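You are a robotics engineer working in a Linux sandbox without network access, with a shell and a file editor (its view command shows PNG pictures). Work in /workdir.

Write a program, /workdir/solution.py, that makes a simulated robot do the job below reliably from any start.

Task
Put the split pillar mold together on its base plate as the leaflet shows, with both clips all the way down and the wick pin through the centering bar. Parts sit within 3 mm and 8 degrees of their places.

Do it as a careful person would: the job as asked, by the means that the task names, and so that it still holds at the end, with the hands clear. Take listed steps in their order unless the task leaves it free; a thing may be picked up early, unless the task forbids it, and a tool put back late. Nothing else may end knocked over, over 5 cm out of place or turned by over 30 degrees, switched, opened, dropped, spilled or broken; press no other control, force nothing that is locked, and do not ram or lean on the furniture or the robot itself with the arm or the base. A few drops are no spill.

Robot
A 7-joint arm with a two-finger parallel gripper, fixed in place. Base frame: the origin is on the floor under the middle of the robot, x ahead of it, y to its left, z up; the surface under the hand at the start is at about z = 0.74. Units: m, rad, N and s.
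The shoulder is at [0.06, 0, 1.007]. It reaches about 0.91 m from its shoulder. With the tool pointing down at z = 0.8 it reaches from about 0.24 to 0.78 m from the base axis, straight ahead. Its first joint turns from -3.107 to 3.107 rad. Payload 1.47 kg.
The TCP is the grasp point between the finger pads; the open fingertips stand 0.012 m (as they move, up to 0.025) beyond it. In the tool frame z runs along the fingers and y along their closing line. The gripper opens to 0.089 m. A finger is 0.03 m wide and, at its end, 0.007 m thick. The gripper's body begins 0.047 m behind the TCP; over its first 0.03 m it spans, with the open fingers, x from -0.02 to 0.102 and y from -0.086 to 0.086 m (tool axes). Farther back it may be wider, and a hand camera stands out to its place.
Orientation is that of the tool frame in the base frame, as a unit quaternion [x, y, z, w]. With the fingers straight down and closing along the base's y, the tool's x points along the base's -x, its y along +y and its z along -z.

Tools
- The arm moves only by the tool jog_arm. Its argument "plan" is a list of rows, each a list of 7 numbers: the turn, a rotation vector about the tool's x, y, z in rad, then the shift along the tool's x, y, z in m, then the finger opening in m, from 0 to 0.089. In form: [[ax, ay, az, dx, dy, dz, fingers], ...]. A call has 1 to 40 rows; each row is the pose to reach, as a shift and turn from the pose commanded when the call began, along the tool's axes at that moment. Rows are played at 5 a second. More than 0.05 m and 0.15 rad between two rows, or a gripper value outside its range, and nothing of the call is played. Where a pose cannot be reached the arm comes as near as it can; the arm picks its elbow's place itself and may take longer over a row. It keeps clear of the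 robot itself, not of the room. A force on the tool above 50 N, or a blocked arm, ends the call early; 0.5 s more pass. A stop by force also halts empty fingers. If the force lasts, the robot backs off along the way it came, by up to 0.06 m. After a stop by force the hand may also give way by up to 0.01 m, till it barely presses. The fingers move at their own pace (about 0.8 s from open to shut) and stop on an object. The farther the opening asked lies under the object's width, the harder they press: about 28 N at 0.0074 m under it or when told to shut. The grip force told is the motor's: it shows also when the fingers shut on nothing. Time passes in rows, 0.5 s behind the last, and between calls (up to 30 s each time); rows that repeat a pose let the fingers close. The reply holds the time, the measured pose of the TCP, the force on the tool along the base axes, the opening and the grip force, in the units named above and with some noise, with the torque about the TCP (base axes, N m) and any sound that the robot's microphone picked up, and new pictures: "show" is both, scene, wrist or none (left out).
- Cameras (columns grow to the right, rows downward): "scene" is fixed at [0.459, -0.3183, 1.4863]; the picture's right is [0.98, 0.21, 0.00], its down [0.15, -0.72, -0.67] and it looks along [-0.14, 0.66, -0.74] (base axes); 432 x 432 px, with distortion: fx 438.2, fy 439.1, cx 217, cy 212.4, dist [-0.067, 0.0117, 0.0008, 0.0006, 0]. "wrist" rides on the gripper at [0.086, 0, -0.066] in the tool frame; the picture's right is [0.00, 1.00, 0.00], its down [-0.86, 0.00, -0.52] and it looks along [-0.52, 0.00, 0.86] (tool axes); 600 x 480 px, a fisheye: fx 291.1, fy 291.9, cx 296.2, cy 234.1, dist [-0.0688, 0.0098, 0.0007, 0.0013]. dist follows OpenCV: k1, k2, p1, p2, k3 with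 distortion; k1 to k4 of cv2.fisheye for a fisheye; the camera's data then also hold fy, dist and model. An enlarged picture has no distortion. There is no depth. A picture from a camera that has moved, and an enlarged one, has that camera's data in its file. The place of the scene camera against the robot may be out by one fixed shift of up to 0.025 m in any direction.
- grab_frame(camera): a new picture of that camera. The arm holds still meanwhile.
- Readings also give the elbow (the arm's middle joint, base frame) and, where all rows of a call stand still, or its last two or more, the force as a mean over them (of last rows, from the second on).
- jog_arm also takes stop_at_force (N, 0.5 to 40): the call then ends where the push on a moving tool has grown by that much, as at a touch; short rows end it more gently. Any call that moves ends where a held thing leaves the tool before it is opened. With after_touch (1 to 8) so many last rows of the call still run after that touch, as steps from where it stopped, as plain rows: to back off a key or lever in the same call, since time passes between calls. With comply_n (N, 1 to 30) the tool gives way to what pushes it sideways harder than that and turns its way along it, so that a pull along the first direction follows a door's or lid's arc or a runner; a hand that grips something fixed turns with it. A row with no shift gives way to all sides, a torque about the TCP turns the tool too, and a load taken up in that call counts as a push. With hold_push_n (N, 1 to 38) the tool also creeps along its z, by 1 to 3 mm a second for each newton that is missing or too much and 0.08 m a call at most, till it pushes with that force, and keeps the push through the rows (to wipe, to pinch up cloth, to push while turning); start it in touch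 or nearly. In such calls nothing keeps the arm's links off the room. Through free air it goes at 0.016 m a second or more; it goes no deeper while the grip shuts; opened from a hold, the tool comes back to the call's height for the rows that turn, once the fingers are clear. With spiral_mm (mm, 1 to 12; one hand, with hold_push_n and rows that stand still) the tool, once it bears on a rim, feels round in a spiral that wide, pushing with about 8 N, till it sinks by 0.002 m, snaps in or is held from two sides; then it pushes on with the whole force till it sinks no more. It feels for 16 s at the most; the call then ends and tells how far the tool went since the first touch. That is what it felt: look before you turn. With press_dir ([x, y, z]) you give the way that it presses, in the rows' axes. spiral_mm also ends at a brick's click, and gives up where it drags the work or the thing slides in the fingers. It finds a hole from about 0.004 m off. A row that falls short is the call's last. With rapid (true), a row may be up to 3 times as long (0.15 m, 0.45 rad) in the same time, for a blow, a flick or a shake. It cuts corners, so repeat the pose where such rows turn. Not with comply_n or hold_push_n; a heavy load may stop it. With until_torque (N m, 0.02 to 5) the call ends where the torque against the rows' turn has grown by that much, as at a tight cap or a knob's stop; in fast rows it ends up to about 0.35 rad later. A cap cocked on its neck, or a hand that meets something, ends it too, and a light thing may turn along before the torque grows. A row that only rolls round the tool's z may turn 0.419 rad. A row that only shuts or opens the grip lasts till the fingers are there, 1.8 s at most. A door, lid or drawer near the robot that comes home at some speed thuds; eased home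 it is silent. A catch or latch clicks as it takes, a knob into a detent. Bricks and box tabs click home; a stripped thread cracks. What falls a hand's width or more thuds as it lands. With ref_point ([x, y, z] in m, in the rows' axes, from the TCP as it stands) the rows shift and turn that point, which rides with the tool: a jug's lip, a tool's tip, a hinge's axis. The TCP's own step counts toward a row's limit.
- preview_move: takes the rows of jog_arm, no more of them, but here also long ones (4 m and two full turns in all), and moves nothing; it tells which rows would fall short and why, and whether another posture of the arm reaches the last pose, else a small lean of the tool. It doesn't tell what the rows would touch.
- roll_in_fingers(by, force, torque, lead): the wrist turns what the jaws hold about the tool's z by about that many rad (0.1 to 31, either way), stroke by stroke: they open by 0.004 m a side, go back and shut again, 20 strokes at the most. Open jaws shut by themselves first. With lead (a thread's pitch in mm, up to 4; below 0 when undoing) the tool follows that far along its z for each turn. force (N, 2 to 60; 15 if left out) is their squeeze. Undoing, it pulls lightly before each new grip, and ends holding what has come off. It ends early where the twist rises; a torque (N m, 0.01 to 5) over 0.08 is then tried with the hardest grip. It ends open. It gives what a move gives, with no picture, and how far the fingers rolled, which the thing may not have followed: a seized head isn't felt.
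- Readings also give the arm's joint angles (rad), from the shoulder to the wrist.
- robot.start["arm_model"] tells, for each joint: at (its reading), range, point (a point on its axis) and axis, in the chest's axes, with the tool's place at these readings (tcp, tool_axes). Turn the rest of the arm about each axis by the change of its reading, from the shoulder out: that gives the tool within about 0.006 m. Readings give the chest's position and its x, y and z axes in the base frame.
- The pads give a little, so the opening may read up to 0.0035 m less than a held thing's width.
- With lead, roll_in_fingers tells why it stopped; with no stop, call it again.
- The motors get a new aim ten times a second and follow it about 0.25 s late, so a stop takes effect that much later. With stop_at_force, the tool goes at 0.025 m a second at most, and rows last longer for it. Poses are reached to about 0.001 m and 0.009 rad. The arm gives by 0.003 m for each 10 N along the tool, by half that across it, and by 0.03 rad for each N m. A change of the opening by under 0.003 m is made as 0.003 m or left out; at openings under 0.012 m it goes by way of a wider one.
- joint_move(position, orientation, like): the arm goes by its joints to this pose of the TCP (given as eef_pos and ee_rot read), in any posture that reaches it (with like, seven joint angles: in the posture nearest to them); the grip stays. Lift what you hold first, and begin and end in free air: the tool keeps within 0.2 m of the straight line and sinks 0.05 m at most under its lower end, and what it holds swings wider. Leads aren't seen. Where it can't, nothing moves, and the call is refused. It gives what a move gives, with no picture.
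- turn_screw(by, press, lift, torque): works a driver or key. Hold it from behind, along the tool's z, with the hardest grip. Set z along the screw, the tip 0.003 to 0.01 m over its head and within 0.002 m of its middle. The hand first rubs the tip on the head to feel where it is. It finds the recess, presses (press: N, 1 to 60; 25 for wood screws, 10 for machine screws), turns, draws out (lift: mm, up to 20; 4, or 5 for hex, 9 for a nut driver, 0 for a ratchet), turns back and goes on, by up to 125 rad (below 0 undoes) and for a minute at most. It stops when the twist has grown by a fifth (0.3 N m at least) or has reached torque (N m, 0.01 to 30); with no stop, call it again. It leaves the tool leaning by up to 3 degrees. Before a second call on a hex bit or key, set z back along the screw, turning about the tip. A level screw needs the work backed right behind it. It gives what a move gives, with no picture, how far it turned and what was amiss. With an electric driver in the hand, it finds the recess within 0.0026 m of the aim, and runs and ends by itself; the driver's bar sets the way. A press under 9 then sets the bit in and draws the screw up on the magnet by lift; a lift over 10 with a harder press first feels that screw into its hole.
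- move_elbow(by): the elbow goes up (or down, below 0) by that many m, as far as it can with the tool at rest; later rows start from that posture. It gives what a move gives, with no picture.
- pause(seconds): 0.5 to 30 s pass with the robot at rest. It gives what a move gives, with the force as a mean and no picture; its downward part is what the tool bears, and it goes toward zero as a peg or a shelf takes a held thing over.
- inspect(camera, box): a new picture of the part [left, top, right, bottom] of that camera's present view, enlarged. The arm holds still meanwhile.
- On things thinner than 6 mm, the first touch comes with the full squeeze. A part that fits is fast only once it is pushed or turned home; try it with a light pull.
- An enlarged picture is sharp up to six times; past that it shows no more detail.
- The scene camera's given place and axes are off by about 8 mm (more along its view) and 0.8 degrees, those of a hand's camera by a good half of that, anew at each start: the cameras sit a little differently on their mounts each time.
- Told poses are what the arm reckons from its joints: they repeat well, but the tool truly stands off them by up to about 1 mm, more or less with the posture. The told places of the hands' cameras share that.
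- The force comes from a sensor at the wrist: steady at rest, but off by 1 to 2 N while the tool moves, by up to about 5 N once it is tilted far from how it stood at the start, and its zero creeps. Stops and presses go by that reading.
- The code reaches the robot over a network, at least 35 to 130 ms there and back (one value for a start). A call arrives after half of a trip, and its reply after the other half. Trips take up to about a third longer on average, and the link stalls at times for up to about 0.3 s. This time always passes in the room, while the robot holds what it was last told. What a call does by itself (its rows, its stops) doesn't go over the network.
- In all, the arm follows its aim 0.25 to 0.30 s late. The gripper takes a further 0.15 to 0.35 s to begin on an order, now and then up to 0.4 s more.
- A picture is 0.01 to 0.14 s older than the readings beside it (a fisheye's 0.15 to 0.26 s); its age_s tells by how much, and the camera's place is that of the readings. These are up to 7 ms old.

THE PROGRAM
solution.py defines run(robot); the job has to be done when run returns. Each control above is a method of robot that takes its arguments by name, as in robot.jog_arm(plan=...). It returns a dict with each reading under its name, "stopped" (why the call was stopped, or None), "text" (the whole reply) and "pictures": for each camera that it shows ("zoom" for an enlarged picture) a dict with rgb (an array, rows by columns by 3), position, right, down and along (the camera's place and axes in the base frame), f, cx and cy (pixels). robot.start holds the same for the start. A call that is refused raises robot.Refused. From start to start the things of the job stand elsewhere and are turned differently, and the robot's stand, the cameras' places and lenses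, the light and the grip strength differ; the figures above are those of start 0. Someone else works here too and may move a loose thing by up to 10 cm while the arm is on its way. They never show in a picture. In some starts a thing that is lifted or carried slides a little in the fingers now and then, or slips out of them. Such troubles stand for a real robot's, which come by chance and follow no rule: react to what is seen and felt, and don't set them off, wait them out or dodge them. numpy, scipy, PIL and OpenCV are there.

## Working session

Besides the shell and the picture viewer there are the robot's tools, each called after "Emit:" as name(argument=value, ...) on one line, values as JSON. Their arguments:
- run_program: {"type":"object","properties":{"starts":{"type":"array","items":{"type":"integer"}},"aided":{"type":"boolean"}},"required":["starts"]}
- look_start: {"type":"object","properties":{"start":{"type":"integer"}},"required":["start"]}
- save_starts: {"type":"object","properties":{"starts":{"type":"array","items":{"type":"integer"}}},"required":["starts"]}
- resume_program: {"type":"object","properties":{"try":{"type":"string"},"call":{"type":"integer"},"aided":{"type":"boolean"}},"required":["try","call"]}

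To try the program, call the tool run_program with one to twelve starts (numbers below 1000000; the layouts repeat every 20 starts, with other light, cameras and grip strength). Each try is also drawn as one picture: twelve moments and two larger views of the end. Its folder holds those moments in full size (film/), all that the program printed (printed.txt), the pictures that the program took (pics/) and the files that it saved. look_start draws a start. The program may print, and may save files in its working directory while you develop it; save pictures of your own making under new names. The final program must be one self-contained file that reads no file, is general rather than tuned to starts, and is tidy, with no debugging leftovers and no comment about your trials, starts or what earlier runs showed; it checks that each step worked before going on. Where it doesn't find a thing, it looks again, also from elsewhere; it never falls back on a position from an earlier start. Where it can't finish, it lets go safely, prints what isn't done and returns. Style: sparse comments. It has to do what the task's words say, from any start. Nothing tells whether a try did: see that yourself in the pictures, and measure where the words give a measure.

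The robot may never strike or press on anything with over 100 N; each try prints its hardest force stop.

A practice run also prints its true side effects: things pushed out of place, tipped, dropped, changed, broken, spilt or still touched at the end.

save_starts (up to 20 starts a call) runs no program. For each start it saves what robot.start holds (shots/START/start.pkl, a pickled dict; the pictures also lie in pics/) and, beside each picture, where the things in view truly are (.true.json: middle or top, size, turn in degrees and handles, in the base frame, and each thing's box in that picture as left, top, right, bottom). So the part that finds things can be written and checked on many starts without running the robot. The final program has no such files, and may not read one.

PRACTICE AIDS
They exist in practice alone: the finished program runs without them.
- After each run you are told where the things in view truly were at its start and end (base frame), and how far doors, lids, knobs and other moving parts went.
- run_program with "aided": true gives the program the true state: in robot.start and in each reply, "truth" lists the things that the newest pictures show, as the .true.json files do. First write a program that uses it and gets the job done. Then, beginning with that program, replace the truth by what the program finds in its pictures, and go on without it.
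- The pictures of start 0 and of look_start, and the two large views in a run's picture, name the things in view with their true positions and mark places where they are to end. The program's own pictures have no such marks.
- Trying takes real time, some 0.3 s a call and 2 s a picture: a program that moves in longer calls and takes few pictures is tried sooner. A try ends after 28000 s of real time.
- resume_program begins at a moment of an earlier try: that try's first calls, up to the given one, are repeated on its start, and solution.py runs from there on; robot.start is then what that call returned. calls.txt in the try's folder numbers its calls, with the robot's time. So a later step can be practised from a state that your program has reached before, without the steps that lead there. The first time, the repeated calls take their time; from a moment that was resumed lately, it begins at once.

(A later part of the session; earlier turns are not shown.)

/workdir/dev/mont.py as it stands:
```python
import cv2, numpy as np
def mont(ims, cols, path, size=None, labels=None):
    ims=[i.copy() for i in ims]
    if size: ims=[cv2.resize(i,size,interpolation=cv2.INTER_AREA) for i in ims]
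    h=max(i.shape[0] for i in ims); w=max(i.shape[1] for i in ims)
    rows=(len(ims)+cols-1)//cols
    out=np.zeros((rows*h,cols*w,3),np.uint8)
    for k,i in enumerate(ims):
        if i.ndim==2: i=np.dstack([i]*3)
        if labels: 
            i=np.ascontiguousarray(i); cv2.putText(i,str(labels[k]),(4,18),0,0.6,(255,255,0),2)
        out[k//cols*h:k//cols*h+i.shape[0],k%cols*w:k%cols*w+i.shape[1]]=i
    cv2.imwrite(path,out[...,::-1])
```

```bash
cd /workdir/dev; cat p3_shapes.py p4_arm.py
```

```text
# ---------------------------------------------------------------- shapes (mm; origin under the middle)

ANY = np.zeros(3)
BLUER = np.array([-1.0, 0.0, 1.0])
REDDER = np.array([1.0, -1.0, 0.0])
LIGHTER = np.full(3, 0.25)


class Body:
    """A convex piece. Its outline is an edge, with the colour change `cue` towards its inside."""

    def __init__(self, corners, cue=None, behind=(), where=None):
        self.corners = np.asarray(corners, float) * MM
        self.cue, self.behind, self.where = cue, behind, where


class Line:
    """An edge on a face, with the colour change `cue` towards its right as seen from outside."""

    def __init__(self, points, cue, facing=UP, behind=(), step=None):
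        self.points = np.asarray(points, float) * MM
        self.cue, self.facing, self.behind, self.step = cue, np.asarray(facing, float), behind, step


class Shape:
    def __init__(self, bodies, lines=(), step=2.0):
        self.bodies, self.lines, self.step = bodies, lines, step * MM


def arc(r, z, start=0.0, end=2 * PI, n=48):
    a = np.linspace(end, start, n + 1)
    return np.stack([r * np.cos(a), r * np.sin(a), np.full(n + 1, float(z))], 1)


def lathe(*profile, start=0.0, end=2 * PI):
    return np.vstack([arc(r, z, start, end) for r, z in profile])


def box(xs, ys, zs, bevel=0.0):
    corners = np.array([(x, y, z) for x in xs for y in ys for z in zs], float)
    if not bevel:
        return corners
    inward = np.sign(corners.mean(0) - corners) * bevel
    return np.vstack([corners + inward * (1 - e) for e in np.eye(3)])


def loop(points, z):
    """A closed outline from its corners, given anticlockwise."""
    return [(x, y, z) for x, y in [*points, points[0]][::-1]]


def plate_shape():
    top = np.vstack([box((-64.35, 64.35), (-49.5, 49.5), (11.8,)), box((-63.15, 63.15), (-48.3, 48.3), (13,))])
    straight = lambda P, way: (np.abs(P[:, 0]) < 0.061) | (np.abs(P[:, 1]) < 0.046)
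    return Shape([Body(top, BLUER, where=straight)], [Line(arc(2, 20), LIGHTER, step=0.8 * MM)], 3)


def seal_shape():
    return Shape([Body(lathe((20.2, 1.8), (20.2, 14), (18.25, 16)), REDDER)],
                 [Line(arc(4.25, 14.4), -LIGHTER, step=1.2 * MM)])


def pin_shape():
    return Shape([Body(lathe((2, 10), (2, 126), (0.7, 131.6)), ANY, where=lambda P, way: P[:, 2] > 0.02),
                  Body(lathe((13, 8), (13, 10)))],
                 [Line(arc(12.22, 10), ANY, behind=(0,), step=1.5 * MM), Line(arc(12.93, 9.2), ANY, behind=(0,), step=1.5 * MM),
                  Line(arc(0.7, 131.6), LIGHTER, step=0.5 * MM)], 4)


def half_shape():
    tube = Body(lathe((24.2, 0), (24.2, 99), (23.4, 99.7), end=PI), ANY, behind=(1, 2, 3, 4),
                where=lambda P, way: (np.hypot(P[:, 0], P[:, 1]) > 0.0238) & (P[:, 2] < 0.098))
    flanges, feet, lines = [], [], []
    for k, s in enumerate((1, -1)):
        flange = np.vstack([box((22 * s, 35.8 * s), (0, 5), (17.5, 75.5)), box((22 * s, 34.1 * s), (0, 1), (86.5,))])
        flanges.append(Body(flange, ANY, behind=(0, 3 + k), where=lambda P, way: np.abs(P[:, 0]) > 0.026))
        feet.append(Body(box((21.4 * s, 40.8 * s), (0, 8), (0, 17.5)), ANY, behind=(0, 1 + k),
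                         where=lambda P, way: (np.abs(P[:, 0]) > 0.026) & (P[:, 2] < 0.017)))
        ledge = [(25 * s, 8, 17.5), (40.8 * s, 8, 17.5), (40.8 * s, 0, 17.5), (37 * s, 0, 17.5)][::s]
        lines.append(Line(ledge, BLUER, behind=(0, 1 + k), step=1.2 * MM))
        lines.append(Line([(23.2 * s, 0, 99.7), (21.2 * s, 0, 99.7)][::s], BLUER, step=0.5 * MM))
    lines += [Line(arc(23.4, 99.7, end=PI), BLUER, step=1.5 * MM),
              Line(arc(21.0, 99.7, end=PI)[::-1], BLUER, step=1.5 * MM)]
    return Shape([tube, *flanges, *feet], lines, 3)


def clip_shape():
    face = [(-6.35, -8.7), (6.35, -8.7), (6.35, 8.7), (-6.35, 8.7), (-6.35, 4.2), (-2.5, 4.2), (-2.5, 6.1),
            (3.3, 6.1), (3.3, -6.1), (-2.5, -6.1), (-2.5, -4.2), (-6.35, -4.2)]
    solid = lambda P, way: (P[:, 0] > -0.006) | (np.abs(P[:, 1]) > 0.004)
    return Shape([Body(box((-6.35, 6.35), (-8.7, 8.7), (0, 57.8)), BLUER, where=solid)],
                 [Line(loop(face, 57.8), np.array([0, 0, 0.75]), step=1.0 * MM)], 1.5)


def collar_shape():
    return Shape([Body(lathe((28.25, 0), (28.25, 27.5)), REDDER, where=lambda P, way: P[:, 2] < 0.027)],
                 [Line(arc(28.15, 27.5), ANY, step=2.5 * MM), Line(arc(25.15, 27.5), -LIGHTER, step=2.5 * MM)], 4)


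def bar_shape():
    low = lambda P, way: P[:, 2] < 0.016
    feet = [Body(box((30 * s, 39.8 * s), (-8, 8), (0, 8)), ANY, behind=(0,), where=low) for s in (1, -1)]
    top = loop([(-39.8, -8), (39.8, -8), (39.8, 8), (-39.8, 8)], 16.7)
    return Shape([Body(box((-39.8, 39.8), (-8, 8), (8, 16.7)), ANY, behind=(1, 2), where=low), *feet],
                 [*(Line(top[k:k + 2], ANY, step=(3.0 if k % 2 else 1.0) * MM) for k in range(4)),
                  Line(arc(2.95, 16.7), -LIGHTER, step=0.6 * MM)], 4)


def reach_of_fingers(opening):
    """How far the fingertips stand beyond the TCP; they swing forward as they shut."""
    return np.sqrt(0.055 ** 2 - (opening / 2 - 0.009) ** 2) - 0.030


def finger_bodies(opening):
    w, z = opening / 2 / MM, reach_of_fingers(opening) / MM
    bodies = []
    for s in (1, -1):
        bodies += [box((-15.5, 15.5), (s * w, s * (w + 7)), (z - 38, z)),
                   box((-8, 8), (s * w, s * (w + 13)), (z - 45, z - 8)),
                   np.vstack([box((-13, 13), (s * w, s * (w + 20)), (z - 40,)),
                              box((-13, 13), (s * w, s * (w + 42)), (z - 60, z - 70))])]
    return [b * MM for b in bodies] + [box((-20, 20), (-50, 50), (-47, -70)) * MM]


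def hand_boxes(opening):
    """The hand as boxes (low corner, high corner) in the tool's frame; the two fingers come first."""
    w, z = opening / 2 / MM, reach_of_fingers(opening) / MM
    boxes = [((-15, w, z - 45), (15, w + 13, z)), ((-15, -w - 13, z - 45), (15, -w, z)),
             ((-13, w, z - 75), (13, w + 42, z - 48)), ((-13, -w - 42, z - 75), (13, -w, z - 48)),
             ((-20, -50, -140), (20, 50, -47)), ((20, -30, -140), (115, 30, -55)),
             ((-55, -30, -140), (-20, 30, -100))]
    return np.array(boxes) * MM


def columns(shape, T):
    """Points on the upright walls that rise from the table to the outline of each piece of a shape."""
    points = []
    for body in shape.bodies:
        corners = apply(T, body.corners)
        outline = cv2.convexHull(corners[:, :2].astype(np.float32))[:, 0]
        rim, _ = spread(np.vstack([outline, outline[:1]]), 0.007)
        points += [np.c_[rim, np.full(len(rim), z)] for z in np.arange(corners[:, 2].max(), TABLE, -0.015)]
    return np.vstack(points)


def clearance(points, H, boxes):
    """The distance between these points and the boxes of a hand at the pose H."""
    Q = apply(inv(H), points)
    Q = Q[np.linalg.norm(Q, axis=1) < 0.2][:, None]
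    out = np.maximum(np.maximum(boxes[:, 0] - Q, Q - boxes[:, 1]), 0)
    return np.linalg.norm(out, axis=2).min(initial=0.1)


# ---------------------------------------------------------------- the arm

OPEN = 0.089


class GiveUp(Exception):
    pass


class Chain:
    """The arm's kinematics."""
    SPARE = np.array([[0.15, 0.15, 0.15, 0.35, 0.15, 0.15, 0.15], [-0.15, -0.15, -0.15, -0.1, -0.15, -0.15, -0.15]])

    def __init__(self, start):
        model = start['arm_model']
        chest = pose(start['chest position'], np.transpose(start['chest axes']))
        self.rest = np.array(model['at'])
        self.axes = np.array(model['axis']) @ chest[:3, :3].T
        self.axes /= np.linalg.norm(self.axes, axis=1, keepdims=True)
        self.points = apply(chest, model['point'])
        self.tool = chest @ pose(model['tcp'], Rotation.from_matrix(np.transpose(model['tool_axes'])).as_matrix())
        self.low, self.high = np.transpose(model['range']) + self.SPARE
        self.shoulder = self.points[0]

    def azimuth(self, p):
        return np.arctan2(p[1] - self.shoulder[1], p[0] - self.shoulder[0])

    def radius(self, p):
        return np.hypot(p[0] - self.shoulder[0], p[1] - self.shoulder[1])

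    def around(self, azimuth, radius, z):
        return np.r_[self.shoulder[:2] + radius * np.array([np.cos(azimuth), np.sin(azimuth)]), z]

    def forward(self, q):
        T = np.eye(4)
        axes, points = np.zeros((2, 7, 3))
        for i in range(7):
            axes[i], points[i] = T[:3, :3] @ self.axes[i], apply(T, self.points[i])
            R = turn(self.axes[i] * (q[i] - self.rest[i]))
            T = T @ pose(self.points[i] - R @ self.points[i], R)
        T = T @ self.tool
        return T, np.hstack([np.cross(axes, T[:3, 3] - points), 0.2 * axes]).T

    def solve(self, T):
        """Joint angles for a tool pose, with the elbow up and room to every limit, or None."""
        az = self.azimuth(T[:3, 3])
        roll = wrap(az - heading_of(T) - PI)
        q = self.refine(T, np.array([az, 0.1, 0, 1.7, 0, 1.3, roll]))
        if q is None and abs(roll) > 2.6:
            s = -np.sign(roll)
            q = self.refine(T, np.array([az + 1.2 * s, -0.6, -0.9 * s, 2.1, -0.5 * s, 1.4, -2.5 * s]))
        return q

    def refine(self, T, seed):
        q = np.clip(seed, self.low, self.high)
        even = np.diag([0, 0, 1, 0, 1, 0, 0]) * 1e-5 + np.eye(7) * 1e-7
        for _ in range(40):
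            X, J = self.forward(q)
            miss = np.r_[T[:3, 3] - X[:3, 3], 0.2 * cv2.Rodrigues(T[:3, :3] @ X[:3, :3].T)[0][:, 0]]
            A, b = J.T @ J + even, J.T @ miss - even @ q
            dq = np.linalg.solve(A, b)
            stuck = ((q <= self.low) & (dq < 0)) | ((q >= self.high) & (dq > 0))
            dq = np.linalg.solve(A + np.diag(stuck * 1e3), b)
            q = np.clip(q + dq * min(1, 0.3 / (np.abs(dq).max() + 1e-9)), self.low, self.high)
            if np.abs(dq).max() < 2e-3:
                break
        return q if np.linalg.norm(miss) < 1.5 * MM else None


class Arm:
    """Moves the hand and takes pictures. `aim` is the pose that was last commanded."""

    def __init__(self, robot):
        self.robot, self.now = robot, robot.start
        self.chain = Chain(robot.start)
        self.aim, self.grip = self.tool, OPEN
        self.lens = View(robot.start['pictures']['wrist'])
        self.mount = inv(self.tool) @ self.lens.told

    @property
    def tool(self):
        return pose(self.now['eef_pos'], Rotation.from_quat(self.now['ee_rot']).as_matrix())

    @property
    def force(self):
        return np.array(self.now['ft_force'])

    @property
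    def opening(self):
        return self.now['opening']

    def move(self, T=None, grip=None, step=0.04, hold=1, **options):
        """Goes straight to T. Returns whether the move ran to its end."""
        T = self.aim if T is None else T
        self.grip = self.grip if grip is None else float(grip)
        D = inv(self.aim) @ T
        v = np.r_[rotvec(D), D[:3, 3]]
        n = int(np.clip(np.ceil(max(np.linalg.norm(v[3:]) / step, np.linalg.norm(v[:3]) / 0.12)), 1, 40 - hold))
        rows = [[*map(float, v * min(k, n) / n), self.grip] for k in range(1, n + hold + 1)]
        self.now = self.robot.jog_arm(plan=rows, **options)
        way, done = T[:3, 3] - self.aim[:3, 3], not self.now['stopped']
        if not done and np.linalg.norm(way) > 1e-6:
            part = np.clip((self.tool[:3, 3] - self.aim[:3, 3]) @ way / (way @ way), 0, 1)
            T = self.aim @ nudge(np.r_[v[3:], v[:3]] * part)
        astray = np.linalg.norm(self.tool[:3, 3] - T[:3, 3]) > 0.012 and np.linalg.norm(self.force) < 10
        if astray or 'now the measured one' in self.now['text'] or 'out of reach' in self.now['text']:
            T, done = self.tool, False
        self.aim = T
        return done

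    def push(self, floor, limit, firm):
        """Pushes straight down in small steps, yielding sideways so that nothing is wedged.

        Ends at the force `limit`, or at `firm` once the TCP is down at `floor`. Returns the height over that.
        """
        zero = self.force
        self.move(shifted(self.aim, UP * (floor - 0.003 - self.aim[2, 3])), step=0.001, stop_at_force=3)
        for _ in range(60):
            force, height = self.force - zero, self.tool[2, 3] - floor
            if force[2] > (firm if height < 0.0012 else limit) or height < -0.003:
                break
            if not self.move(shifted(self.aim, np.r_[force[:2] / 4500, -MM])):
                break
        return self.tool[2, 3] - floor

    def jump(self, T, q):
        self.now = self.robot.joint_move(position=[float(c) for c in T[:3, 3]], like=[float(c) for c in q],
                                         orientation=[float(c) for c in Rotation.from_matrix(T[:3, :3]).as_quat()])
        self.aim = self.tool if self.now['stopped'] else T
        return not self.now['stopped']

    def travel(self, T):
        """Goes through free air to T, close to the straight line. Returns whether it arrived."""
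        goal = self.chain.solve(T)
        if goal is None:
            return False
        begin, here = np.array(self.now['joint angles']), self.tool[:3, 3]
        n = int(np.ceil(max(np.abs((goal - begin) / [0.7, 0.7, 0.7, 1.0, 1.0, 1.0, 3.0]).max(), 1e-3)))
        for k in range(1, n):
            q = begin + (goal - begin) * k / n
            W = self.chain.forward(q)[0]
            p = here + (T[:3, 3] - here) * k / n
            p = self.chain.around(self.chain.azimuth(p), max(self.chain.radius(p), 0.28), p[2])
            better = self.chain.refine(pose(p, W[:3, :3]), q)
            try:
                if not (self.jump(W, q) if better is None else self.jump(pose(p, W[:3, :3]), better)):
                    return False
            except self.robot.Refused:
                continue
        try:
            return self.jump(T, goal)
        except self.robot.Refused:
            return False

    def look(self, points, margin=0.01):
        """An enlarged picture from the hand of the region round these points."""
        self.lens.cam = self.tool @ self.mount
        points = np.atleast_2d(points)
        Q = apply(inv(self.lens.cam), np.vstack([points + d * margin for d in (*np.eye(3), *-np.eye(3))]))
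        flat = np.clip(Q[:, :2] / np.maximum(Q[:, 2:], 0.02), -1.2, 1.2)
        middle = self.lens.pixels(np.r_[(flat.min(0) + flat.max(0)) / 2, 1])
        middle = np.clip(middle, 60, np.array([self.lens.w, self.lens.h]) - 60)
        room = min(*middle, self.lens.w - middle[0], self.lens.h - middle[1])
        half = np.clip(np.ptp(flat, axis=0).max() * self.lens.f[0] / 2, 45, room)
        reply = self.robot.inspect(camera='wrist', box=[int(c) for c in (*(middle - half), *(middle + half))])
        view = View(reply['pictures']['zoom'], self.tool, self.opening)
        view.cam = self.lens.cam
        return view
```

```bash
cd /workdir/dev; cat p5_find.py; cat dbg.py; cat sv.py common.py
```

```text
# ---------------------------------------------------------------- finding things on the table

def fingers(view):
    """The hand's pieces in the frame of its camera."""
    T = inv(view.cam) @ view.tool
    return [apply(T, b) for b in finger_bodies(view.opening)]


def from_above(view, X, Y, z, pitch):
    """The picture laid on a grid at the height z, and where it shows anything."""
    mask = np.ones((view.h, view.w), np.uint8)
    for corners in fingers(view):
        outline = cv2.convexHull(np.clip(view.pixels(corners), -5000, 5000).astype(np.int32))
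        cv2.fillConvexPoly(mask, outline, 0)
    mask = cv2.erode(mask, np.ones((int(0.04 * view.f[0]),) * 2, np.uint8))
    mask[:3] = mask[-3:] = mask[:, :3] = mask[:, -3:] = 0
    uv = view.project(np.stack([X, Y, np.full_like(X, z)], -1)).astype(np.float32)
    blur = max(0.3, 0.4 * pitch * view.f[0] / (view.cam[2, 3] - z))
    rgb = cv2.remap(cv2.GaussianBlur(view.rgb.astype(np.float32), (0, 0), blur), uv, None, cv2.INTER_LINEAR)
    return rgb, cv2.remap(mask, uv, None, cv2.INTER_NEAREST) > 0


class Grid:
    def __init__(self, low, high, pitch):
        self.low, self.pitch = np.asarray(low[:2]), pitch
        self.X, self.Y = np.meshgrid(np.arange(low[0], high[0], pitch), np.arange(low[1], high[1], pitch))

    def layers(self, views, z):
        """For each view: the part of the grid that it covers, its picture there, and where that is valid."""
        for view in views:
            rays = (box((0, view.w), (0, view.h), (0,))[:, :2] - view.c) / view.f
            rays = np.c_[rays, np.ones(4)] @ view.cam[:3, :3].T
            hits = view.cam[:3, 3] + rays * (z - view.cam[2, 3]) / np.minimum(rays[:, 2:], -0.2)
            (x0, y0), (x1, y1) = np.maximum(self.cell([hits.min(0), hits.max(0)]), 0)
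            area = np.s_[y0:y1, x0:x1]
            if min(self.X[area].shape) > 8:
                yield (area, *from_above(view, self.X[area], self.Y[area], z, self.pitch))

    def cell(self, P):
        return np.round((np.asarray(P)[..., :2] - self.low) / self.pitch).astype(int)


def edge_strength(rgb, cue, directions):
    """For each direction, how clearly the colour changes by `cue` that way."""
    colour = np.log(cv2.GaussianBlur(rgb, (0, 0), 0.6) + 12)
    gx, gy = (cv2.Sobel(colour, cv2.CV_32F, *d) / 3 for d in ((1, 0), (0, 1)))
    if cue.any():
        g = gx @ cue + 1j * (gy @ cue)
    else:
        mix = np.array([[0.24, 0.24, 0.24], [1.0, -1.0, 0.0], [0.58, 0.58, -1.15]]).T
        g = np.sqrt(((gx @ mix + 1j * (gy @ mix)) ** 2).sum(2))
    size = np.abs(g) + 1e-9
    maps = []
    for a in directions:
        c = (g.real * np.cos(a) + g.imag * np.sin(a)) / size
        c = np.maximum(c, 0) ** 2 if cue.any() else c * c
        maps.append(cv2.dilate((c * c * size / (size + 0.12)).astype(np.float32), np.ones((3, 3), np.uint8)))
    return np.array(maps)


def candidates(views, shape, rest, low, high, pitch, yaws, count):
    """The likeliest poses, between the corners low and high, of a shape that lies as `rest`."""
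    P, way, cues = edge_points(shape, inv(hand((0, 0, 20), 0)) @ rest)
    P, way = apply(rest, P), way @ rest[:3, :3].T
    z = np.median(P[P[:, 2] >= np.percentile(P[:, 2], 50), 2])
    keep = (np.abs(P[:, 2] - z) < 0.012) & (np.abs(way[:, 2]) < 0.5)
    keep = np.flatnonzero(keep)[::max(1, keep.sum() // 60)]
    P, inward, cues = P[keep], np.arctan2(-way[keep, 0], way[keep, 1]), cues[keep]
    kinds, which = np.unique(cues, axis=0, return_inverse=True)
    pad = int(np.abs(P[:, :2]).max() * 1.42 / pitch) + 2
    grid = Grid(np.asarray(low[:2]) - pad * pitch, np.asarray(high[:2]) + pad * pitch, pitch)
    directions = np.arange(16) * PI / 8
    maps = np.zeros((len(kinds), 16, *grid.X.shape), np.float32)
    seen = np.zeros(grid.X.shape, np.float32)
    for area, rgb, valid in grid.layers(views, z):
        seen[area] += valid
        for m, cue in zip(maps, kinds):
            m[(slice(None), *area)] += edge_strength(rgb, cue, directions) * valid
    maps *= 255 / np.maximum(seen, 1)
    maps = maps.astype(np.uint8)
    h, w = np.array(seen.shape) - 2 * pad
    best, best_yaw = np.zeros((h, w), np.uint16), np.zeros((h, w), np.float32)
    for yaw in yaws:
        total = np.zeros((h, w), np.uint16)
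        cells = np.round(apply(upright(0, 0, 0, yaw), P)[:, :2] / pitch).astype(int) + pad
        for (i, j), a, k in zip(cells, inward, which.ravel()):
            total += maps[k, int(round((a + yaw) * 8 / PI)) % 16, j:j + h, i:i + w]
        best_yaw[total > best] = yaw
        best = np.maximum(best, total)
    found, clear = [], int(0.015 / pitch)
    for _ in range(count):
        j, i = np.unravel_index(best.argmax(), best.shape)
        T = upright(grid.X[j + pad, i + pad], grid.Y[j + pad, i + pad], 0, best_yaw[j, i]) @ rest
        found.append((best[j, i] / 255 / len(P), T))
        best[max(j - clear, 0):j + clear, max(i - clear, 0):i + clear] = 0
    return found


def slid(T, x):
    """The pose T after a shift and a turn on the table."""
    return pose(T[:3, 3] + (x[0], x[1], 0), turn((0, 0, x[2])) @ T[:3, :3])


def fit_on_table(views, shape, T, reach, fine=0.25 * MM, others=()):
    """Refines the place and turn of a shape that rests on the table."""
    blockers = [fingers(v) + [apply(inv(v.cam), b) for b in others] for v in views]
    fit = Fit(lambda x: [(v, shape, inv(v.cam) @ slid(T, x), b) for v, b in zip(views, blockers)],
              [2 * reach, 2 * reach, 0.2], reach, fine)
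    fit.pose = slid(T, fit.x)
    return fit


class Clutter:
    """A map of where the pictures show no bare table."""

    def __init__(self, views, low, high):
        self.grid = Grid(low, high, 0.005)
        layers = [(area, np.log(rgb + 8), valid) for area, rgb, valid in self.grid.layers(views, TABLE)]
        tints = [np.diff(colour, axis=2) for _, colour, _ in layers]
        wood = np.median(np.vstack([t[l[2]] for t, l in zip(tints, layers)]), axis=0)
        bare = np.zeros(self.grid.X.shape, np.uint8)
        for (area, _, valid), tint in zip(layers, tints):
            bare[area] |= valid & (np.abs(tint - wood) < [0.1, 0.17]).all(2)
        bare = cv2.morphologyEx(bare, cv2.MORPH_CLOSE, np.ones((3, 3), np.uint8))
        self.taken = 1 - cv2.morphologyEx(bare, cv2.MORPH_OPEN, np.ones((5, 5), np.uint8))

    def forget(self, p, radius):
        cv2.circle(self.taken, self.grid.cell(p).tolist(), int(radius / self.grid.pitch), 0, -1)

    def share(self, points):
        i, j = np.clip(self.grid.cell(points), 0, np.array(self.taken.shape[::-1]) - 1).T
        return self.taken[j, i].mean()


# ---- development wrapper
import pickle, time, traceback
np.set_printoptions(precision=1, suppress=True, linewidth=200)
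LOG, LINES, BRIEF = [], [], []
def say(*a): LINES.append(' '.join(str(x) for x in a))
def _wrap(cls, name, fmt):
    f = getattr(cls, name)
    def g(self, *a, **k):
        arm = getattr(self, 'arm', self); t = arm.now['clock']
        r = f(self, *a, **k)
        s = fmt(self, a, k, r)
        if s: say('%5.0f' % t, name, s)
        return r
    setattr(cls, name, g)
FITS = []
_fi = Fit.__init__
def _fit(self, *a, **k):
    _fi(self, *a, **k); FITS.append(self); del FITS[:-8]
    for e, h in zip(self.edges, self.hits):
        if e.count: e.view.__dict__.setdefault('marks', []).append((self.score, e.uv.astype(np.float32), h.astype(np.float32)))
Fit.__init__ = _fit
def _look(self, a, k, v):
    v.n = len(LOG); v.clock = self.now['clock']; LOG.append(v); del FITS[:]
_wrap(Arm, 'look', _look)
def sc(): return '#%d ' % (len(LOG)-1) + ' '.join('%.2f/%d' % (f.score, f.count) for f in FITS)
def P(T): return None if T is None else '%s %.1f' % (T[:3, 3]*1e3, np.degrees(yaw_of(T)))
def ev(s): BRIEF.append(s); return s
def _mv(self, a, k, r):
    n = self.now; extra = {q: v for q, v in n.items() if 'sound' in q or 'heard' in q}
    if not r or extra or 'stop_at_force' in k:
        if n['stopped'] and 'stop_at_force' not in k: ev('STOP %.0fs ' % n['clock'] + n['stopped'][17:50])
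        return '%s z %.4f F %s o %.4f %s %s' % (r, n['eef_pos'][2], n['ft_force'], n['opening'], (n['stopped'] or '')[:70], extra or '')
_wrap(Arm, 'move', _mv)
_wrap(Arm, 'travel', lambda s, a, k, r: None if r else ev('TRAVEL FAILED') + ' %s %s' % (P(a[0]), s.now['stopped']))
_j = Arm.jump
def _jump(self, T, q):
    try: return _j(self, T, q)
    except self.robot.Refused as e: say('jump refused', e, self.now['joint angles'], q*1.0); raise
Arm.jump = _jump
_wrap(Job, 'detect', lambda s, a, k, r: '%s %s' % (a[0].kind.name, P(a[0].pose)))
_wrap(Job, 'calibrate', lambda s, a, k, r: '%s %s' % (FITS[-1].x*1e3, sc()))
_wrap(Job, 'find_again', lambda s, a, k, r: ev('again %s' % a[0].kind.name))
_wrap(Job, 'see', lambda s, a, k, r: '%s %s %s %s' % (a[0].kind.name, r or ev('unseen '+a[0].kind.name), P(a[0].pose), sc()))
def _held(s, a, k, r):
    X = s.in_hand
    return '%s o %.4f at %s tilt %s bias %.1f %s' % (r or ev('NOT HELD '+s.held.kind.name), s.arm.opening, X[:3, 3]*1e3, np.degrees(X[:2, 2]), 1e3*(s.bias if k else FITS[0].x[6] if FITS and len(FITS[0].x) == 7 else 0), sc())
_wrap(Job, 'see_held', _held)
_wrap(Job, 'choose', lambda s, a, k, r: '---- %s cost %.1f lean %s' % (r[0].kind.name, r[2].cost, np.degrees(np.arccos(np.clip(-r[2].hand[2, 2], -1, 1))).round()))
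_wrap(Job, 'inspect_seat', lambda s, a, k, r: '%s %s %s' % (a[0].kind.name, ev('UNSEEN IN SEAT '+a[0].kind.name) if r is None else np.r_[r[:3]*1e3, np.degrees(r[3:])], sc()))
_wrap(Job, 'press', lambda s, a, k, r: (ev if a[0] is not SEAL or r > 0.001 else str)('press %s %.1f' % (a[0].name, r*1e3)))
_wrap(Job, 'insert', lambda s, a, k, r: 'lost' if r is None else (ev if abs(r) > 0.0015 and a[0].kind is not SEAL else str)('%s short %.1f' % (a[0].kind.name, r*1e3)))
_wrap(Arm, 'push', lambda s, a, k, r: 'F %s' % s.force)
_wrap(Job, 'place', lambda s, a, k, r: 'ok' if a[1].part else ev('NOT PLACED '+a[0].kind.name))
_run = run
def run(robot):
    t = time.time()
    try: _run(robot)
    except Exception: print(traceback.format_exc()[-700:])
    open('trace.txt', 'w').write('\n'.join(LINES)+'\n')
    out = []
    for v in LOG:
        d = dict(v.__dict__); d['rgb'] = cv2.imencode('.jpg', d['rgb'], [cv2.IMWRITE_JPEG_QUALITY, 96, cv2.IMWRITE_JPEG_SAMPLING_FACTOR, cv2.IMWRITE_JPEG_SAMPLING_FACTOR_444])[1]; out.append(d)
    pickle.dump(out, open('views.pkl', 'wb'))
    print('; '.join(BRIEF)[:600], '| real %.0f s' % (time.time()-t))
# show views of a run: sv.py run n1 n2 ... [m]
from common import *
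def load(run):
    out=[]
    for d in pickle.load(open(glob.glob(f'/workdir/runs/{run}*/views.pkl')[0],'rb')):
        d['rgb']=cv2.imdecode(d['rgb'],1); out.append(unview(d))
    return out
if __name__=='__main__':
    V=load(sys.argv[1]); marks='m' in sys.argv; ims=[]
    for n in sys.argv[2:]:
        if n=='m': continue
        v=V[int(n)]; im=v.rgb.copy()
        if marks and getattr(v,'marks',None):
            s,uv,h=max(v.marks,key=lambda m:m[0])
            for p,q in zip(uv,h): cv2.circle(im,(int(p[0]*16),int(p[1]*16)),20,(0,255,0) if q>0.3 else (255,0,255),-1,cv2.LINE_AA,4)
        cv2.putText(im,n,(5,25),0,0.8,(255,255,0),2); ims.append(im)
    mont(ims,min(len(ims),3),'/workdir/view/a.png',(400,400))
import pickle, glob, os, sys, json, time
for _f in sorted(glob.glob('/workdir/dev/p[0-9]_*.py')): exec(compile(open(_f).read(), _f, 'exec'))
from mont import mont
np.set_printoptions(precision=3, suppress=True, linewidth=170)
def oldview(r, key='zoom'):
    return View(r[key], pose(r['p'], r['R']), r.get('opening', 0.089))
def draw(fit, i, img=None):
    e = fit.edges[i]; im = e.view.rgb.copy() if img is None else img
    if e.count:
        for uv, h in zip(e.uv, fit.hits[i]):
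            cv2.circle(im, (int(uv[0]*16), int(uv[1]*16)), 20, (0,255,0) if h > 0.3 else (255,0,255), -1, cv2.LINE_AA, 4)
    return im
def ortho(view, T, xr, yr, s, grid=5):
    xs=np.arange(xr[0],xr[1],1/s); ys=np.arange(yr[1],yr[0],-1/s)
    X,Y=np.meshgrid(xs,ys)
    im=view.sample(view.project(apply(T,np.stack([X,Y,0*X],-1)*MM))).clip(0,255).astype(np.uint8)
    if grid:
      for x in range(int(np.ceil(xr[0]/grid))*grid,int(xr[1]),grid):
        u=int(round((x-xr[0])*s)); cv2.putText(im,str(x),(u-8,12),0,0.35,(255,255,0),1)
        for y in range(int(np.ceil(yr[0]/grid))*grid,int(yr[1]),grid):
            v=int(round((yr[1]-y)*s)); cv2.circle(im,(u,v),1,(0,255,0),-1); cv2.putText(im,str(y),(0,v+4),0,0.35,(255,255,0),1)
    return im
def unview(d):
    v = View.__new__(View); v.__dict__.update(d); return v
def truthpose(t):
    T = upright(t['centre'][0], t['centre'][1], t['foot_top_z'][0], np.radians(t['yaw']))
    return T @ pose((0, -0.012, 0)) if t['name'] == 'mold half' else T
def survey(k):
    D = pickle.load(open(glob.glob(f'/workdir/runs/01[01]_start{k}/log.pkl')[0], 'rb'))
    return [unview(r['v']) for r in D['log'] if r['tag'] == 'survey'], [unview(r['v']) for r in D['log'] if r['tag'] == 'calib'], D['things'], D['mount']
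```

```bash
cd /workdir/dev; cat p6_job.py
```

```text
# ---------------------------------------------------------------- the parts and their seats

class Grip:
    """Two faces to take a part by (mm): the point between them, the hand's heading, their distance,
    the opening on the way in, and where the point lies on the pad (along it and from its tip)."""

    def __init__(self, point, heading, width, gap, pad, cost=0):
        self.point, self.pad = np.array(point) * MM, np.array(pad) * MM
        self.heading, self.width, self.gap, self.cost = heading, width * MM, gap * MM, cost

    def hand(self, pitch, inset=0.0):
        """The pose of the hand in the part's frame."""
        x = self.pad[0] + inset * np.sign(self.pad[0]) if self.pad[0] else -0.008 * np.clip(pitch / 0.2, -1, 1)
        return hand(self.point, self.heading, pitch) @ pose((-x, 0, self.pad[1] - reach_of_fingers(self.width)))


class Kind:
    """A kind of part; `turns` counts its turns about the upright that look alike."""

    def __init__(self, name, shape, turns, grips=(), foot=0):
        self.name, self.shape, self.turns, self.grips, self.foot = name, shape, turns, grips, foot * MM
        self.corners = np.vstack([b.corners for b in shape.bodies])
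        self.height = self.corners[:, 2].max()
        self.radius = np.hypot(self.corners[:, 0], self.corners[:, 1]).max()
        self.round = turns > 2
        self.yaws = [0.0] if self.round else np.arange(0, 2 * PI / turns, min(0.2, 0.004 / self.radius))


PLATE = Kind('base plate', plate_shape(), 2)
SEAL = Kind('seal', seal_shape(), 24, [Grip((0, 0, 12), 0, 39, 56, (0, 4))])
PIN = Kind('wick pin', pin_shape(), 24, [Grip((0, 0, 112), 0, 4, 26, (0, 15))], foot=14)
HALF = Kind('half', half_shape(), 1, [Grip((0, 1, 94), -PI / 2, 48.5, 62, (-11, 5.5)),
                                      Grip((0, 1, 94), PI / 2, 48.5, 62, (11, 5.5), cost=2)])
CLIP = Kind('clip', clip_shape(), 1, [Grip((0, 0, 49), PI, 17.5, 32, (-8, 9)),
                                      Grip((0, 0, 49), 0, 17.5, 32, (10, 9), cost=4)])
COLLAR = Kind('collar', collar_shape(), 24, [Grip((0, 0, 21.5), 0, 56.5, 72, (0, 6))])
BAR = Kind('centering bar', bar_shape(), 2, [Grip((0, 0, 12.5), 0, 16, 32, (0, 4.8))])
HOLDER = Shape([Body(lathe((42, -14), (42, 8)))])


class Seat:
    """Where a part ends on the plate, how high over that it is free, and the force that stops it."""

    def __init__(self, kind, x, z, yaw, free, force, push_fit=False):
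        self.kind, self.free, self.force, self.push_fit = kind, free * MM, force, push_fit
        self.pose = upright(0, 0, 0.013, yaw) @ pose((x * MM, 0, z * MM))
        self.part = None


def leaflet_steps():
    return [[Seat(SEAL, 0, 0, 0, free=8, force=5, push_fit=True)],
            [Seat(PIN, 0, 8, 0, free=9, force=5)],
            [Seat(HALF, 0, 0, yaw, free=19, force=6) for yaw in (0, PI)],
            [Seat(CLIP, 33.6, 18, yaw, free=70, force=8, push_fit=True) for yaw in (0, PI)],
            [Seat(COLLAR, 0, 89, 0, free=12, force=6)],
            [Seat(BAR, 0, 110.4, 0, free=30, force=5)]]


class Part:
    def __init__(self, kind):
        self.kind, self.pose, self.seat = kind, None, None
        self.misses = []


class Plan:
    """A way to take a part to a seat: the grip, the hand in the part's frame, and the part on the plate."""

    def __init__(self, cost, grip, hand, seat):
        self.cost, self.grip, self.hand, self.seat = cost, grip, hand, seat


# ---------------------------------------------------------------- the job

class Job:
    CARRY = TABLE + 0.18
    GOOD = 0.42

    def __init__(self, robot):
        self.arm = Arm(robot)
        self.chain = self.arm.chain
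        self.steps = leaflet_steps()
        self.parts = [Part(seat.kind) for step in self.steps for seat in step]
        self.plate = Part(PLATE)
        self.holder = self.clutter = self.held = self.grip = self.in_hand = self.bias = None
        self.calibrated = False
        scene = View(robot.start['pictures']['scene']).told
        self.middle = self.chain.azimuth(scene[:3, 3] + scene[:3, 2] * (TABLE - scene[2, 3]) / scene[2, 2])

    # ------------------------------------------------------------ moving

    def within_reach(self, H):
        """The pose H, leaning outward as far as is needed to reach it."""
        az = self.chain.azimuth(H[:3, 3])
        for lean in np.arange(0, 0.55, 0.1):
            X = pose(H[:3, 3], turn(lean * np.array([np.sin(az), -np.cos(az), 0])) @ H[:3, :3])
            if self.chain.solve(X) is not None:
                return X
        return None

    def over(self, H):
        """The pose over H at which the hand and what it holds pass above everything."""
        lowest = H[2, 3] - 0.03
        if self.held:
            lowest = min(lowest, apply(H @ self.in_hand, self.held.kind.corners)[:, 2].min())
        high = shifted(H, UP * max(0, self.CARRY - lowest))
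        X = self.within_reach(high)
        if X is None:
            X = self.within_reach(pose(self.chain.around(self.chain.azimuth(H[:3, 3]), 0.62, high[2, 3]), H[:3, :3]))
        return X

    def rise(self):
        X = self.over(self.arm.aim)
        if X is not None and X[2, 3] > self.arm.aim[2, 3] + MM:
            self.arm.move(X)

    def go(self, H):
        """Travels through free air to H. Returns whether the hand arrived."""
        if H is None or self.chain.solve(H) is None:
            return False
        self.rise()
        if self.arm.travel(H):
            return True
        az = self.chain.azimuth(self.arm.aim[:3, 3] + H[:3, 3])
        self.arm.travel(hand(self.chain.around(az, 0.42, TABLE + 0.33), az + PI))
        return self.arm.travel(H)

    # ------------------------------------------------------------ looking

    def overview(self, az, radius):
        """The pose from which the camera looks straight down on this spot."""
        return self.within_reach(hand(self.chain.around(az, np.clip(radius - 0.04, 0.3, 0.68), TABLE + 0.32), az + PI, 0.54))

    def survey(self, radius, span):
        azimuths = self.middle + np.linspace(-span, span, 1 + int(round(2 * span / 0.3)))
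        if self.chain.azimuth(self.arm.aim[:3, 3]) > self.middle:
            azimuths = azimuths[::-1]
        views = []
        for az in azimuths:
            if self.go(self.overview(az, radius)):
                self.arm.move()
                views += [self.arm.look(self.chain.around(az, radius + d, TABLE), 0.17) for d in (-0.1, 0.15)]
        return views

    def detect(self, part, views, low, high):
        """Sets the pose of a part to the best match between the corners low and high, if there is one."""
        kind, coarse = part.kind, 2.4 if part is self.plate else 1
        others = [p for p in self.parts if p is not part and p.pose is not None and p.kind is kind]
        best = 0.27
        for match, T in candidates(views, kind.shape, pose(UP * (TABLE + kind.foot)), low, high,
                                   1.25 * MM * coarse, kind.yaws, 6):
            near = [v for v in views if v.inside(v.project(T[:3, 3] + UP * kind.height / 2), -30)]
            if not near or any(np.linalg.norm((p.pose - T)[:2, 3]) < 0.02 for p in others):
                continue
            fit = fit_on_table(near, kind.shape, T, 3 * MM * coarse, 0.5 * MM * coarse)
            match *= fit.score * 0.8 ** sum(np.linalg.norm((X - T)[:2, 3]) < 0.01 for X in part.misses)
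            if match > best:
                best, part.pose = match, fit.pose
        if kind is PIN and part.pose is not None:
            self.holder = part.pose
        return part.pose is not None

    def calibrate(self, views):
        """Finds the true place of the hand's camera from pictures of the plate from all sides."""
        P = self.plate.pose
        near = [v for v in views if v.inside(v.project(P[:3, 3]))]
        az = self.chain.azimuth(P[:3, 3])
        for k, heading in enumerate(az + PI + np.linspace(-2.4, 2.4, 5)):
            if self.go(self.within_reach(hand(P[:3, 3] + UP * (0.26 if k % 2 else 0.21), heading))):
                self.arm.move()
                near.append(self.arm.look(apply(P, PLATE.corners), 0.02))
        mount = self.arm.mount
        fit = Fit(lambda x: [(v, PLATE.shape, inv(v.tool @ mount @ nudge(x[3:])) @ slid(P, x), fingers(v)) for v in near],
                  [0.01, 0.01, 0.05, 0.005, 0.005, 0.007, 0.008, 0.008, 0.008], 16 * MM, 0.3 * MM)
        self.calibrated = fit.score > self.GOOD
        if not self.calibrated:
            self.plate.misses.append(P)
            self.plate.pose = None
            return
        self.arm.mount, self.plate.pose = mount @ nudge(fit.x[3:]), slid(P, fit.x)
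        for view in views:
            view.cam = view.tool @ self.arm.mount

    def find_all(self):
        """Looks the bench over, wider and from other places each time, until no part is missing."""
        for radius, span in ((0.5, 0.9), (0.42, 1.35), (0.6, 1.2)):
            views = self.survey(radius, span)
            if not views:
                continue
            eyes = np.array([v.cam[:3, 3] for v in views])
            low, high = eyes.min(0) - 0.35, eyes.max(0) + 0.35
            for _ in range(3):
                if (self.plate.pose is not None or self.detect(self.plate, views, low, high)) and not self.calibrated:
                    self.calibrate(views)
            if self.calibrated:
                self.clutter = self.clutter or Clutter(views, low, high)
                if all([p.pose is not None or self.detect(p, views, low, high) for p in (self.plate, *self.parts)]):
                    return
        if self.plate.pose is None:
            raise GiveUp('the base plate was not found')

    def find_again(self, part, spot):
        """Looks for a part that is no longer at this spot."""
        part.pose = None
        az, radius = self.chain.azimuth(spot), self.chain.radius(spot)
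        views = []
        for side in (-0.04, 0.04):
            if self.go(self.overview(az + side / radius, radius)):
                self.arm.move(grip=None if self.held else OPEN, hold=2)
                views.append(self.arm.look(np.r_[spot[:2], TABLE], 0.2))
        if not (views and self.detect(part, views, spot - 0.16, spot + 0.16)):
            self.find_all()
        if part.pose is None:
            raise GiveUp(f'the {part.kind.name} was not found')

    def see(self, part, reach):
        """Refines the pose of a part that rests on the table. Returns whether it is there."""
        others = []
        if part is self.plate:
            others = [apply(p.pose, b.corners) for p in self.parts if p.seat for b in p.kind.shape.bodies]
            if self.held:
                others += [apply(self.arm.tool @ self.in_hand, b.corners) for b in self.held.kind.shape.bodies]
        view = self.arm.look(apply(part.pose, part.kind.corners), 0.006 + reach)
        fits = [fit_on_table([view], part.kind.shape, part.pose, r, others=others) for r in (reach, 3 * reach)]
        fit = max(fits, key=lambda f: f.score)
        expected = np.linalg.norm(fit.x[:2]) < 0.003
        if fit.score < (0.75 if expected else 1) * self.GOOD or fit.count < 25:
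            return False
        if part is self.plate:
            for p in self.parts:
                if p.seat:
                    p.pose = fit.pose @ inv(part.pose) @ p.pose
        part.pose = fit.pose
        return True

    def see_held(self, standing=False):
        """Measures how the held part sits in the fingers. Returns whether it is still there.

        One picture tells the distance badly; its bias is learnt while the part still stands on its support.
        """
        arm, kind = self.arm, self.held.kind
        if abs(arm.opening - self.grip.width) > (0.0015 if standing else 0.003):
            return False
        view = arm.look(apply(arm.tool @ self.in_hand, kind.corners), 0.008)
        pad = inv(arm.tool) @ upright(*apply(arm.tool, (0, 0, 0.015)), heading_of(arm.tool))
        ray = apply(inv(arm.mount) @ self.in_hand, kind.corners.mean(0))
        ray /= np.linalg.norm(ray)
        if standing:
            self.bias, play, slides = 0.0, [0.002, 0.002, 0.0002, 0.01, 0.004, 0.08, 0.002], [(0, 0)]
        else:
            play = [0.0003, 0.0003, 0.003, 0.01, 0.005 if kind is PIN else 0.04, 0.02, 0.0015]
            slides = [(0, 0), (-0.006, 0), (0, 0.12), (0, -0.12), (-0.005, 0.25), (-0.005, -0.25)]
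        blockers, best = fingers(view), None
        for z, pitch in slides:
            at = lambda x: pad @ nudge(x[:6] + (0, 0, z, 0, pitch, 0)) @ inv(pad) @ self.in_hand
            seen = lambda x: shifted(inv(arm.mount) @ at(x), ray * (self.bias + x[6]))
            fit = Fit(lambda x: [(view, kind.shape, seen(x), blockers)], play, 4 * MM)
            fit.pose = at(fit.x)
            if best is None or fit.score > best.score + 0.05:
                best = fit
            if best.score > 0.55:
                break
        if best.score > 0.75 * self.GOOD:
            self.in_hand = best.pose
            self.bias += best.x[6] * standing
        return best.score > 0.75 * self.GOOD or not standing

    # ------------------------------------------------------------ planning

    def obstacles(self, part):
        """Points on the things that stand about, and on the mold as far as it is built."""
        loose = [columns(p.kind.shape, p.pose) for p in self.parts if p is not part and p.pose is not None and not p.seat]
        if part.kind is not PIN and self.holder is not None:
            loose.append(columns(HOLDER, self.holder))
        built = [columns(p.kind.shape, p.pose) for p in (self.plate, *self.parts)
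                 if p is self.plate or p is not part and p.seat]
        return np.vstack(loose + [np.zeros((1, 3))]), np.vstack(built)

    def risk(self, H, grip, loose, built):
        """The cost of bringing the hand down to H."""
        boxes = hand_boxes(grip.gap)
        on_plate = np.linalg.norm((H - self.plate.pose)[:2, 3]) < 0.06
        room = min(clearance(loose, H, boxes), clearance(built, H, boxes[2 * on_plate:]))
        if room < 0.004:
            return np.inf
        room *= on_plate and clearance(built, H, hand_boxes(grip.width)[:2]) > 0.001 or not on_plate
        rim = [(x, y, -0.06) for x in (0.07, 0.1, 0.13) for y in (-0.03, 0, 0.03)]
        rim += [(0, s * (grip.gap / 2 + y), -0.04) for s in (1, -1) for y in (0.03, 0.055)]
        return max(0, 0.025 - room) / 0.007 + 6 * self.clutter.share(apply(H, rim))

    def strain(self, H, lift):
        """The cost of the arm's posture from H to `lift` over it."""
        postures = [self.chain.solve(shifted(H, UP * z)) for z in (lift, 0)]
        return np.inf if any(q is None for q in postures) else 2 * max(abs(q[2]) for q in postures)

    def hover(self, seat):
        beside = seat.kind is HALF and any(p.seat for p in self.parts if p.kind is HALF)
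        return (HALF.height if beside else seat.free) + 0.01

    def plan(self, part, seat):
        """The cheapest way to take a part to a seat, or None."""
        kind = part.kind
        for p in (self.plate, *self.parts):
            if p.pose is not None:
                self.clutter.forget(p.pose[:3, 3], p.kind.radius + 0.025)
        loose, built = self.obstacles(part)
        spins = [upright(0, 0, 0, a) for a in np.arange(kind.turns) * 2 * PI / kind.turns]
        az = self.chain.azimuth(part.pose[:3, 3])
        inset = 0.0035 * (self.hover(seat) > HALF.height)
        options = []
        for grip in kind.grips:
            for pitch in (0, 0.1, -0.1, 0.2, -0.2, 0.3, -0.3, 0.4, 0.5):
                G = grip.hand(pitch, inset)
                for spin in spins:
                    H = part.pose @ spin @ G
                    cost = grip.cost + 10 * abs(pitch) + self.risk(H, grip, loose, built) + 0.2 * np.cos(heading_of(H) - az) ** 2
                    options.append((cost + np.random.rand() * len(part.misses), grip, spin, G))
        best = None
        for cost, grip, spin, G in sorted(options, key=lambda o: o[0]):
            if cost >= (best.cost if best else np.inf):
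                break
            H0 = part.pose @ spin @ G
            cost += self.strain(H0, 0.06)
            if cost == np.inf:
                continue
            ends = [(self.plate.pose @ seat.pose @ s @ G, s) for s in spins]
            ends = [(self.risk(H, grip, loose, built) + 0.1 * abs(wrap(heading_of(H) - heading_of(H0))), H, s) for H, s in ends]
            for more, H, s in sorted(ends, key=lambda e: e[0]):
                if cost + more < (best.cost if best else np.inf):
                    more += self.strain(H, self.hover(seat) + 0.02)
                if cost + more < (best.cost if best else np.inf):
                    best = Plan(cost + more, grip, spin @ G, seat.pose @ s @ inv(spin))
        return best

    def choose(self, seats):
        """Pairs the loose parts with the empty seats, and returns the pair to do first with its plan."""
        kind = seats[0].kind
        parts = [p for p in self.parts if p.kind is kind and not p.seat]
        if all(p.pose is None for p in parts):
            raise GiveUp(f'the {kind.name} was not found')
        orders = []
        for order in (parts, parts[::-1])[:len(parts)]:
            pairs = [(p, s, self.plan(p, s)) for p, s in zip(order, seats) if p.pose is not None]
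            orders.append(sorted(pairs, key=lambda pair: pair[2].cost if pair[2] else 100))
        part, seat, plan = min(orders, key=lambda o: sum(p.cost if p else 100 for _, _, p in o))[0]
        if plan is None:
            raise GiveUp(f'the hand cannot get at the {kind.name}')
        return part, seat, plan

    # ------------------------------------------------------------ handling

    def pick(self, part, plan):
        """Takes a part up. Returns whether it is in the hand."""
        arm, kind = self.arm, part.kind
        at = lambda lift: shifted(part.pose @ plan.hand, UP * lift)
        depth = self.depth(part.pose @ plan.hand, part)
        if not self.go(self.over(at(0))):
            raise GiveUp(f'the arm cannot get to the {kind.name}')
        arm.move(at(depth + 0.04), grip=plan.grip.gap, hold=2)
        there = self.see(part, 4 * MM)
        there = there and arm.move(at(depth + 0.012), step=0.01, hold=2) and self.see(part, 2 * MM)
        there = there and arm.move(at(depth + 0.008)) and arm.move(at(0), step=0.004, stop_at_force=6)
        if there:
            arm.move(grip=0, hold=3)
            self.held, self.grip, self.in_hand = part, plan.grip, inv(arm.tool) @ part.pose
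            if self.see_held(standing=True):
                arm.move(shifted(arm.aim, UP * 0.02), step=0.005)
                self.rise()
                return True
            self.release()
        arm.move(shifted(arm.aim, UP * (depth + 0.02)), step=0.01)
        part.misses.append(part.pose)
        self.find_again(part, part.pose[:3, 3])
        return False

    def depth(self, H, part):
        """How far the fingers of the hand at H reach below the top of a part."""
        tips = apply(H, box((-15, 15), (0,), (25,)) * MM)
        return apply(part.pose, part.kind.corners)[:, 2].max() - tips[:, 2].min()

    def release(self):
        self.held.pose = self.arm.tool @ self.in_hand
        self.arm.move(grip=self.grip.gap, hold=3)
        self.held = None

    def insert(self, seat, plan):
        """Lowers the held part into its seat. Returns how high it stands, or None if it has left the hand."""
        arm, kind, hover = self.arm, seat.kind, self.hover(seat)
        aside = 0.003 * (hover > HALF.height)

        def at(z, x=0.0, y=0.0):
            H = self.plate.pose @ plan.seat @ pose((0, aside * (z > seat.free + 0.003), z)) @ inv(self.in_hand)
            return shifted(H, turn((0, 0, heading_of(H))) @ (x, y, 0))

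        for x, y in MM * np.array([(0, 0), (0, 0), (1.5, 0), (-1.5, 0), (0, 1.5), (0, -1.5), (3, 0), (-3, 0)]):
            for _ in range(5):
                if np.linalg.norm((arm.aim - at(hover))[:2, 3]) > 0.02 and not self.go(self.over(at(hover))):
                    if arm.opening > plan.grip.width - 0.003:
                        raise GiveUp('the arm cannot get to the base plate')
                if not self.see_held():
                    return None
                arm.move(at(hover), step=0.025, hold=2)
                if not self.see_held():
                    return None
                if not self.see(self.plate, 3 * MM):
                    self.find_plate()
                elif np.linalg.norm((arm.aim - at(hover))[:3, 3]) < 0.003:
                    break
            else:
                continue
            arm.move(at(hover, x, y))
            free = True
            if aside:
                free = arm.move(at(seat.free + 0.004, x, y), step=0.003, stop_at_force=seat.force)
                free = free and arm.move(at(seat.free + 0.002, x, y))
            if free:
                arm.move(at(-0.008, x, y), step=0.002, stop_at_force=seat.force)
            short = arm.tool[2, 3] - at(0)[2, 3]
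            if short < (0.0055 if seat.push_fit else 0.0022):
                return short
            arm.move(shifted(arm.aim, UP * (hover - short)), step=0.005)
        raise GiveUp(f'the {kind.name} does not go into its place')

    def find_plate(self):
        before = self.plate.pose
        self.find_again(self.plate, before[:3, 3])
        if abs(wrap(yaw_of(self.plate.pose) - yaw_of(before))) > PI / 2:
            self.plate.pose = self.plate.pose @ upright(0, 0, 0, PI)
        for p in self.parts:
            if p.seat:
                p.pose = self.plate.pose @ inv(before) @ p.pose

    def inspect_seat(self, part, home):
        """Measures a part against its place `home` on the plate: its shift and its turn, or None if unseen."""
        arm, kind = self.arm, part.kind
        for attempt in range(3):
            if attempt:
                top = apply(self.plate.pose @ home, (0, 0, kind.height))
                heading = heading_of(arm.aim) + (0.8, -1.6)[attempt - 1]
                self.go(self.over(hand(top, heading)))
            arm.move(hold=1)
            self.see(self.plate, 2 * MM)
            T = self.plate.pose @ home
            view = arm.look(apply(T, kind.corners), 0.012)
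            blockers = fingers(view)
            fits = [Fit(lambda x: [(view, kind.shape, inv(view.cam) @ T @ nudge(x + (0, 0, z, 0, 0, 0)), blockers)],
                        [0.001, 0.001, 0.005, 0.03, 0.03, 0.05], 3 * MM) for z in (0, 0.006)]
            k = int(fits[1].score > fits[0].score + 0.03)
            if fits[k].score > self.GOOD:
                x = fits[k].x + (0, 0, 0.006 * k, 0, 0, 0)
                part.pose = T @ nudge(x)
                return x
        return None

    def press(self, kind, plan):
        """Pushes a part home with the fingertips. Returns how high it then stands."""
        arm, T = self.arm, self.plate.pose @ plan.seat
        opening, x = (0.0125, 0.008) if kind is CLIP else (0.02, 0.0)
        H = hand(apply(T, (x, 0, kind.height)) + UP * reach_of_fingers(opening), heading_of(T @ plan.hand))
        arm.move(shifted(H, UP * 0.025), grip=opening, hold=3)
        arm.move(shifted(H, UP * 0.008), step=0.01, hold=2)
        height = arm.push(H[2, 3], 38, 18)
        arm.move(shifted(H, UP * 0.002), step=0.004)
        arm.move(shifted(H, UP * 0.045), step=0.015)
        arm.move(grip=OPEN, hold=2)
        return height

    def place(self, part, seat, plan):
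        """Puts the held part in its seat and checks that it sits there."""
        arm, kind = self.arm, part.kind
        height = self.insert(seat, plan)
        self.release()
        arm.move(shifted(arm.aim, UP * (self.depth(arm.aim, part) + 0.03)), step=0.015)
        if height is not None:
            if kind is SEAL or seat.push_fit and height > 0.0015:
                height = self.press(kind, plan)
            off = self.inspect_seat(part, plan.seat)
            if off is not None:
                if np.hypot(*off[:2]) < 0.0025 and np.linalg.norm(off[3:]) < 0.1 and off[2] < 0.005 and height < 0.0022:
                    part.pose, part.seat, seat.part = self.plate.pose @ plan.seat, seat, part
                return
        self.find_again(part, part.pose[:3, 3])

    def let_go(self):
        """Sets down what is in the hand, where it came from, and moves the hand clear."""
        arm = self.arm
        if self.held:
            H = self.held.pose @ inv(self.in_hand)
            if self.go(self.over(H)):
                arm.move(shifted(H, UP * 0.03), step=0.02, stop_at_force=6)
                arm.move(shifted(H, UP * -0.002), step=0.003, stop_at_force=5)
            self.release()
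        self.rise()
        arm.move(grip=OPEN, hold=2)

    def assemble(self):
        self.find_all()
        for step in self.steps:
            for _ in range(6 * len(step)):
                empty = [seat for seat in step if not seat.part]
                if not empty:
                    break
                part, seat, plan = self.choose(empty)
                if self.pick(part, plan):
                    self.place(part, seat, plan)
            if not all(seat.part for seat in step):
                raise GiveUp(f'the {step[0].kind.name} could not be put in its place')


def run(robot):
    job = Job(robot)
    try:
        job.assemble()
    except (GiveUp, robot.Refused) as reason:
        print('Stopped:', reason)
    try:
        job.let_go()
    except robot.Refused as reason:
        print('The hand could not be moved clear:', reason)
    missing = [seat.kind.name for step in job.steps for seat in step if not seat.part]
    print('Not in place: ' + ', '.join(missing) if missing else 'The mold is put together.')
```

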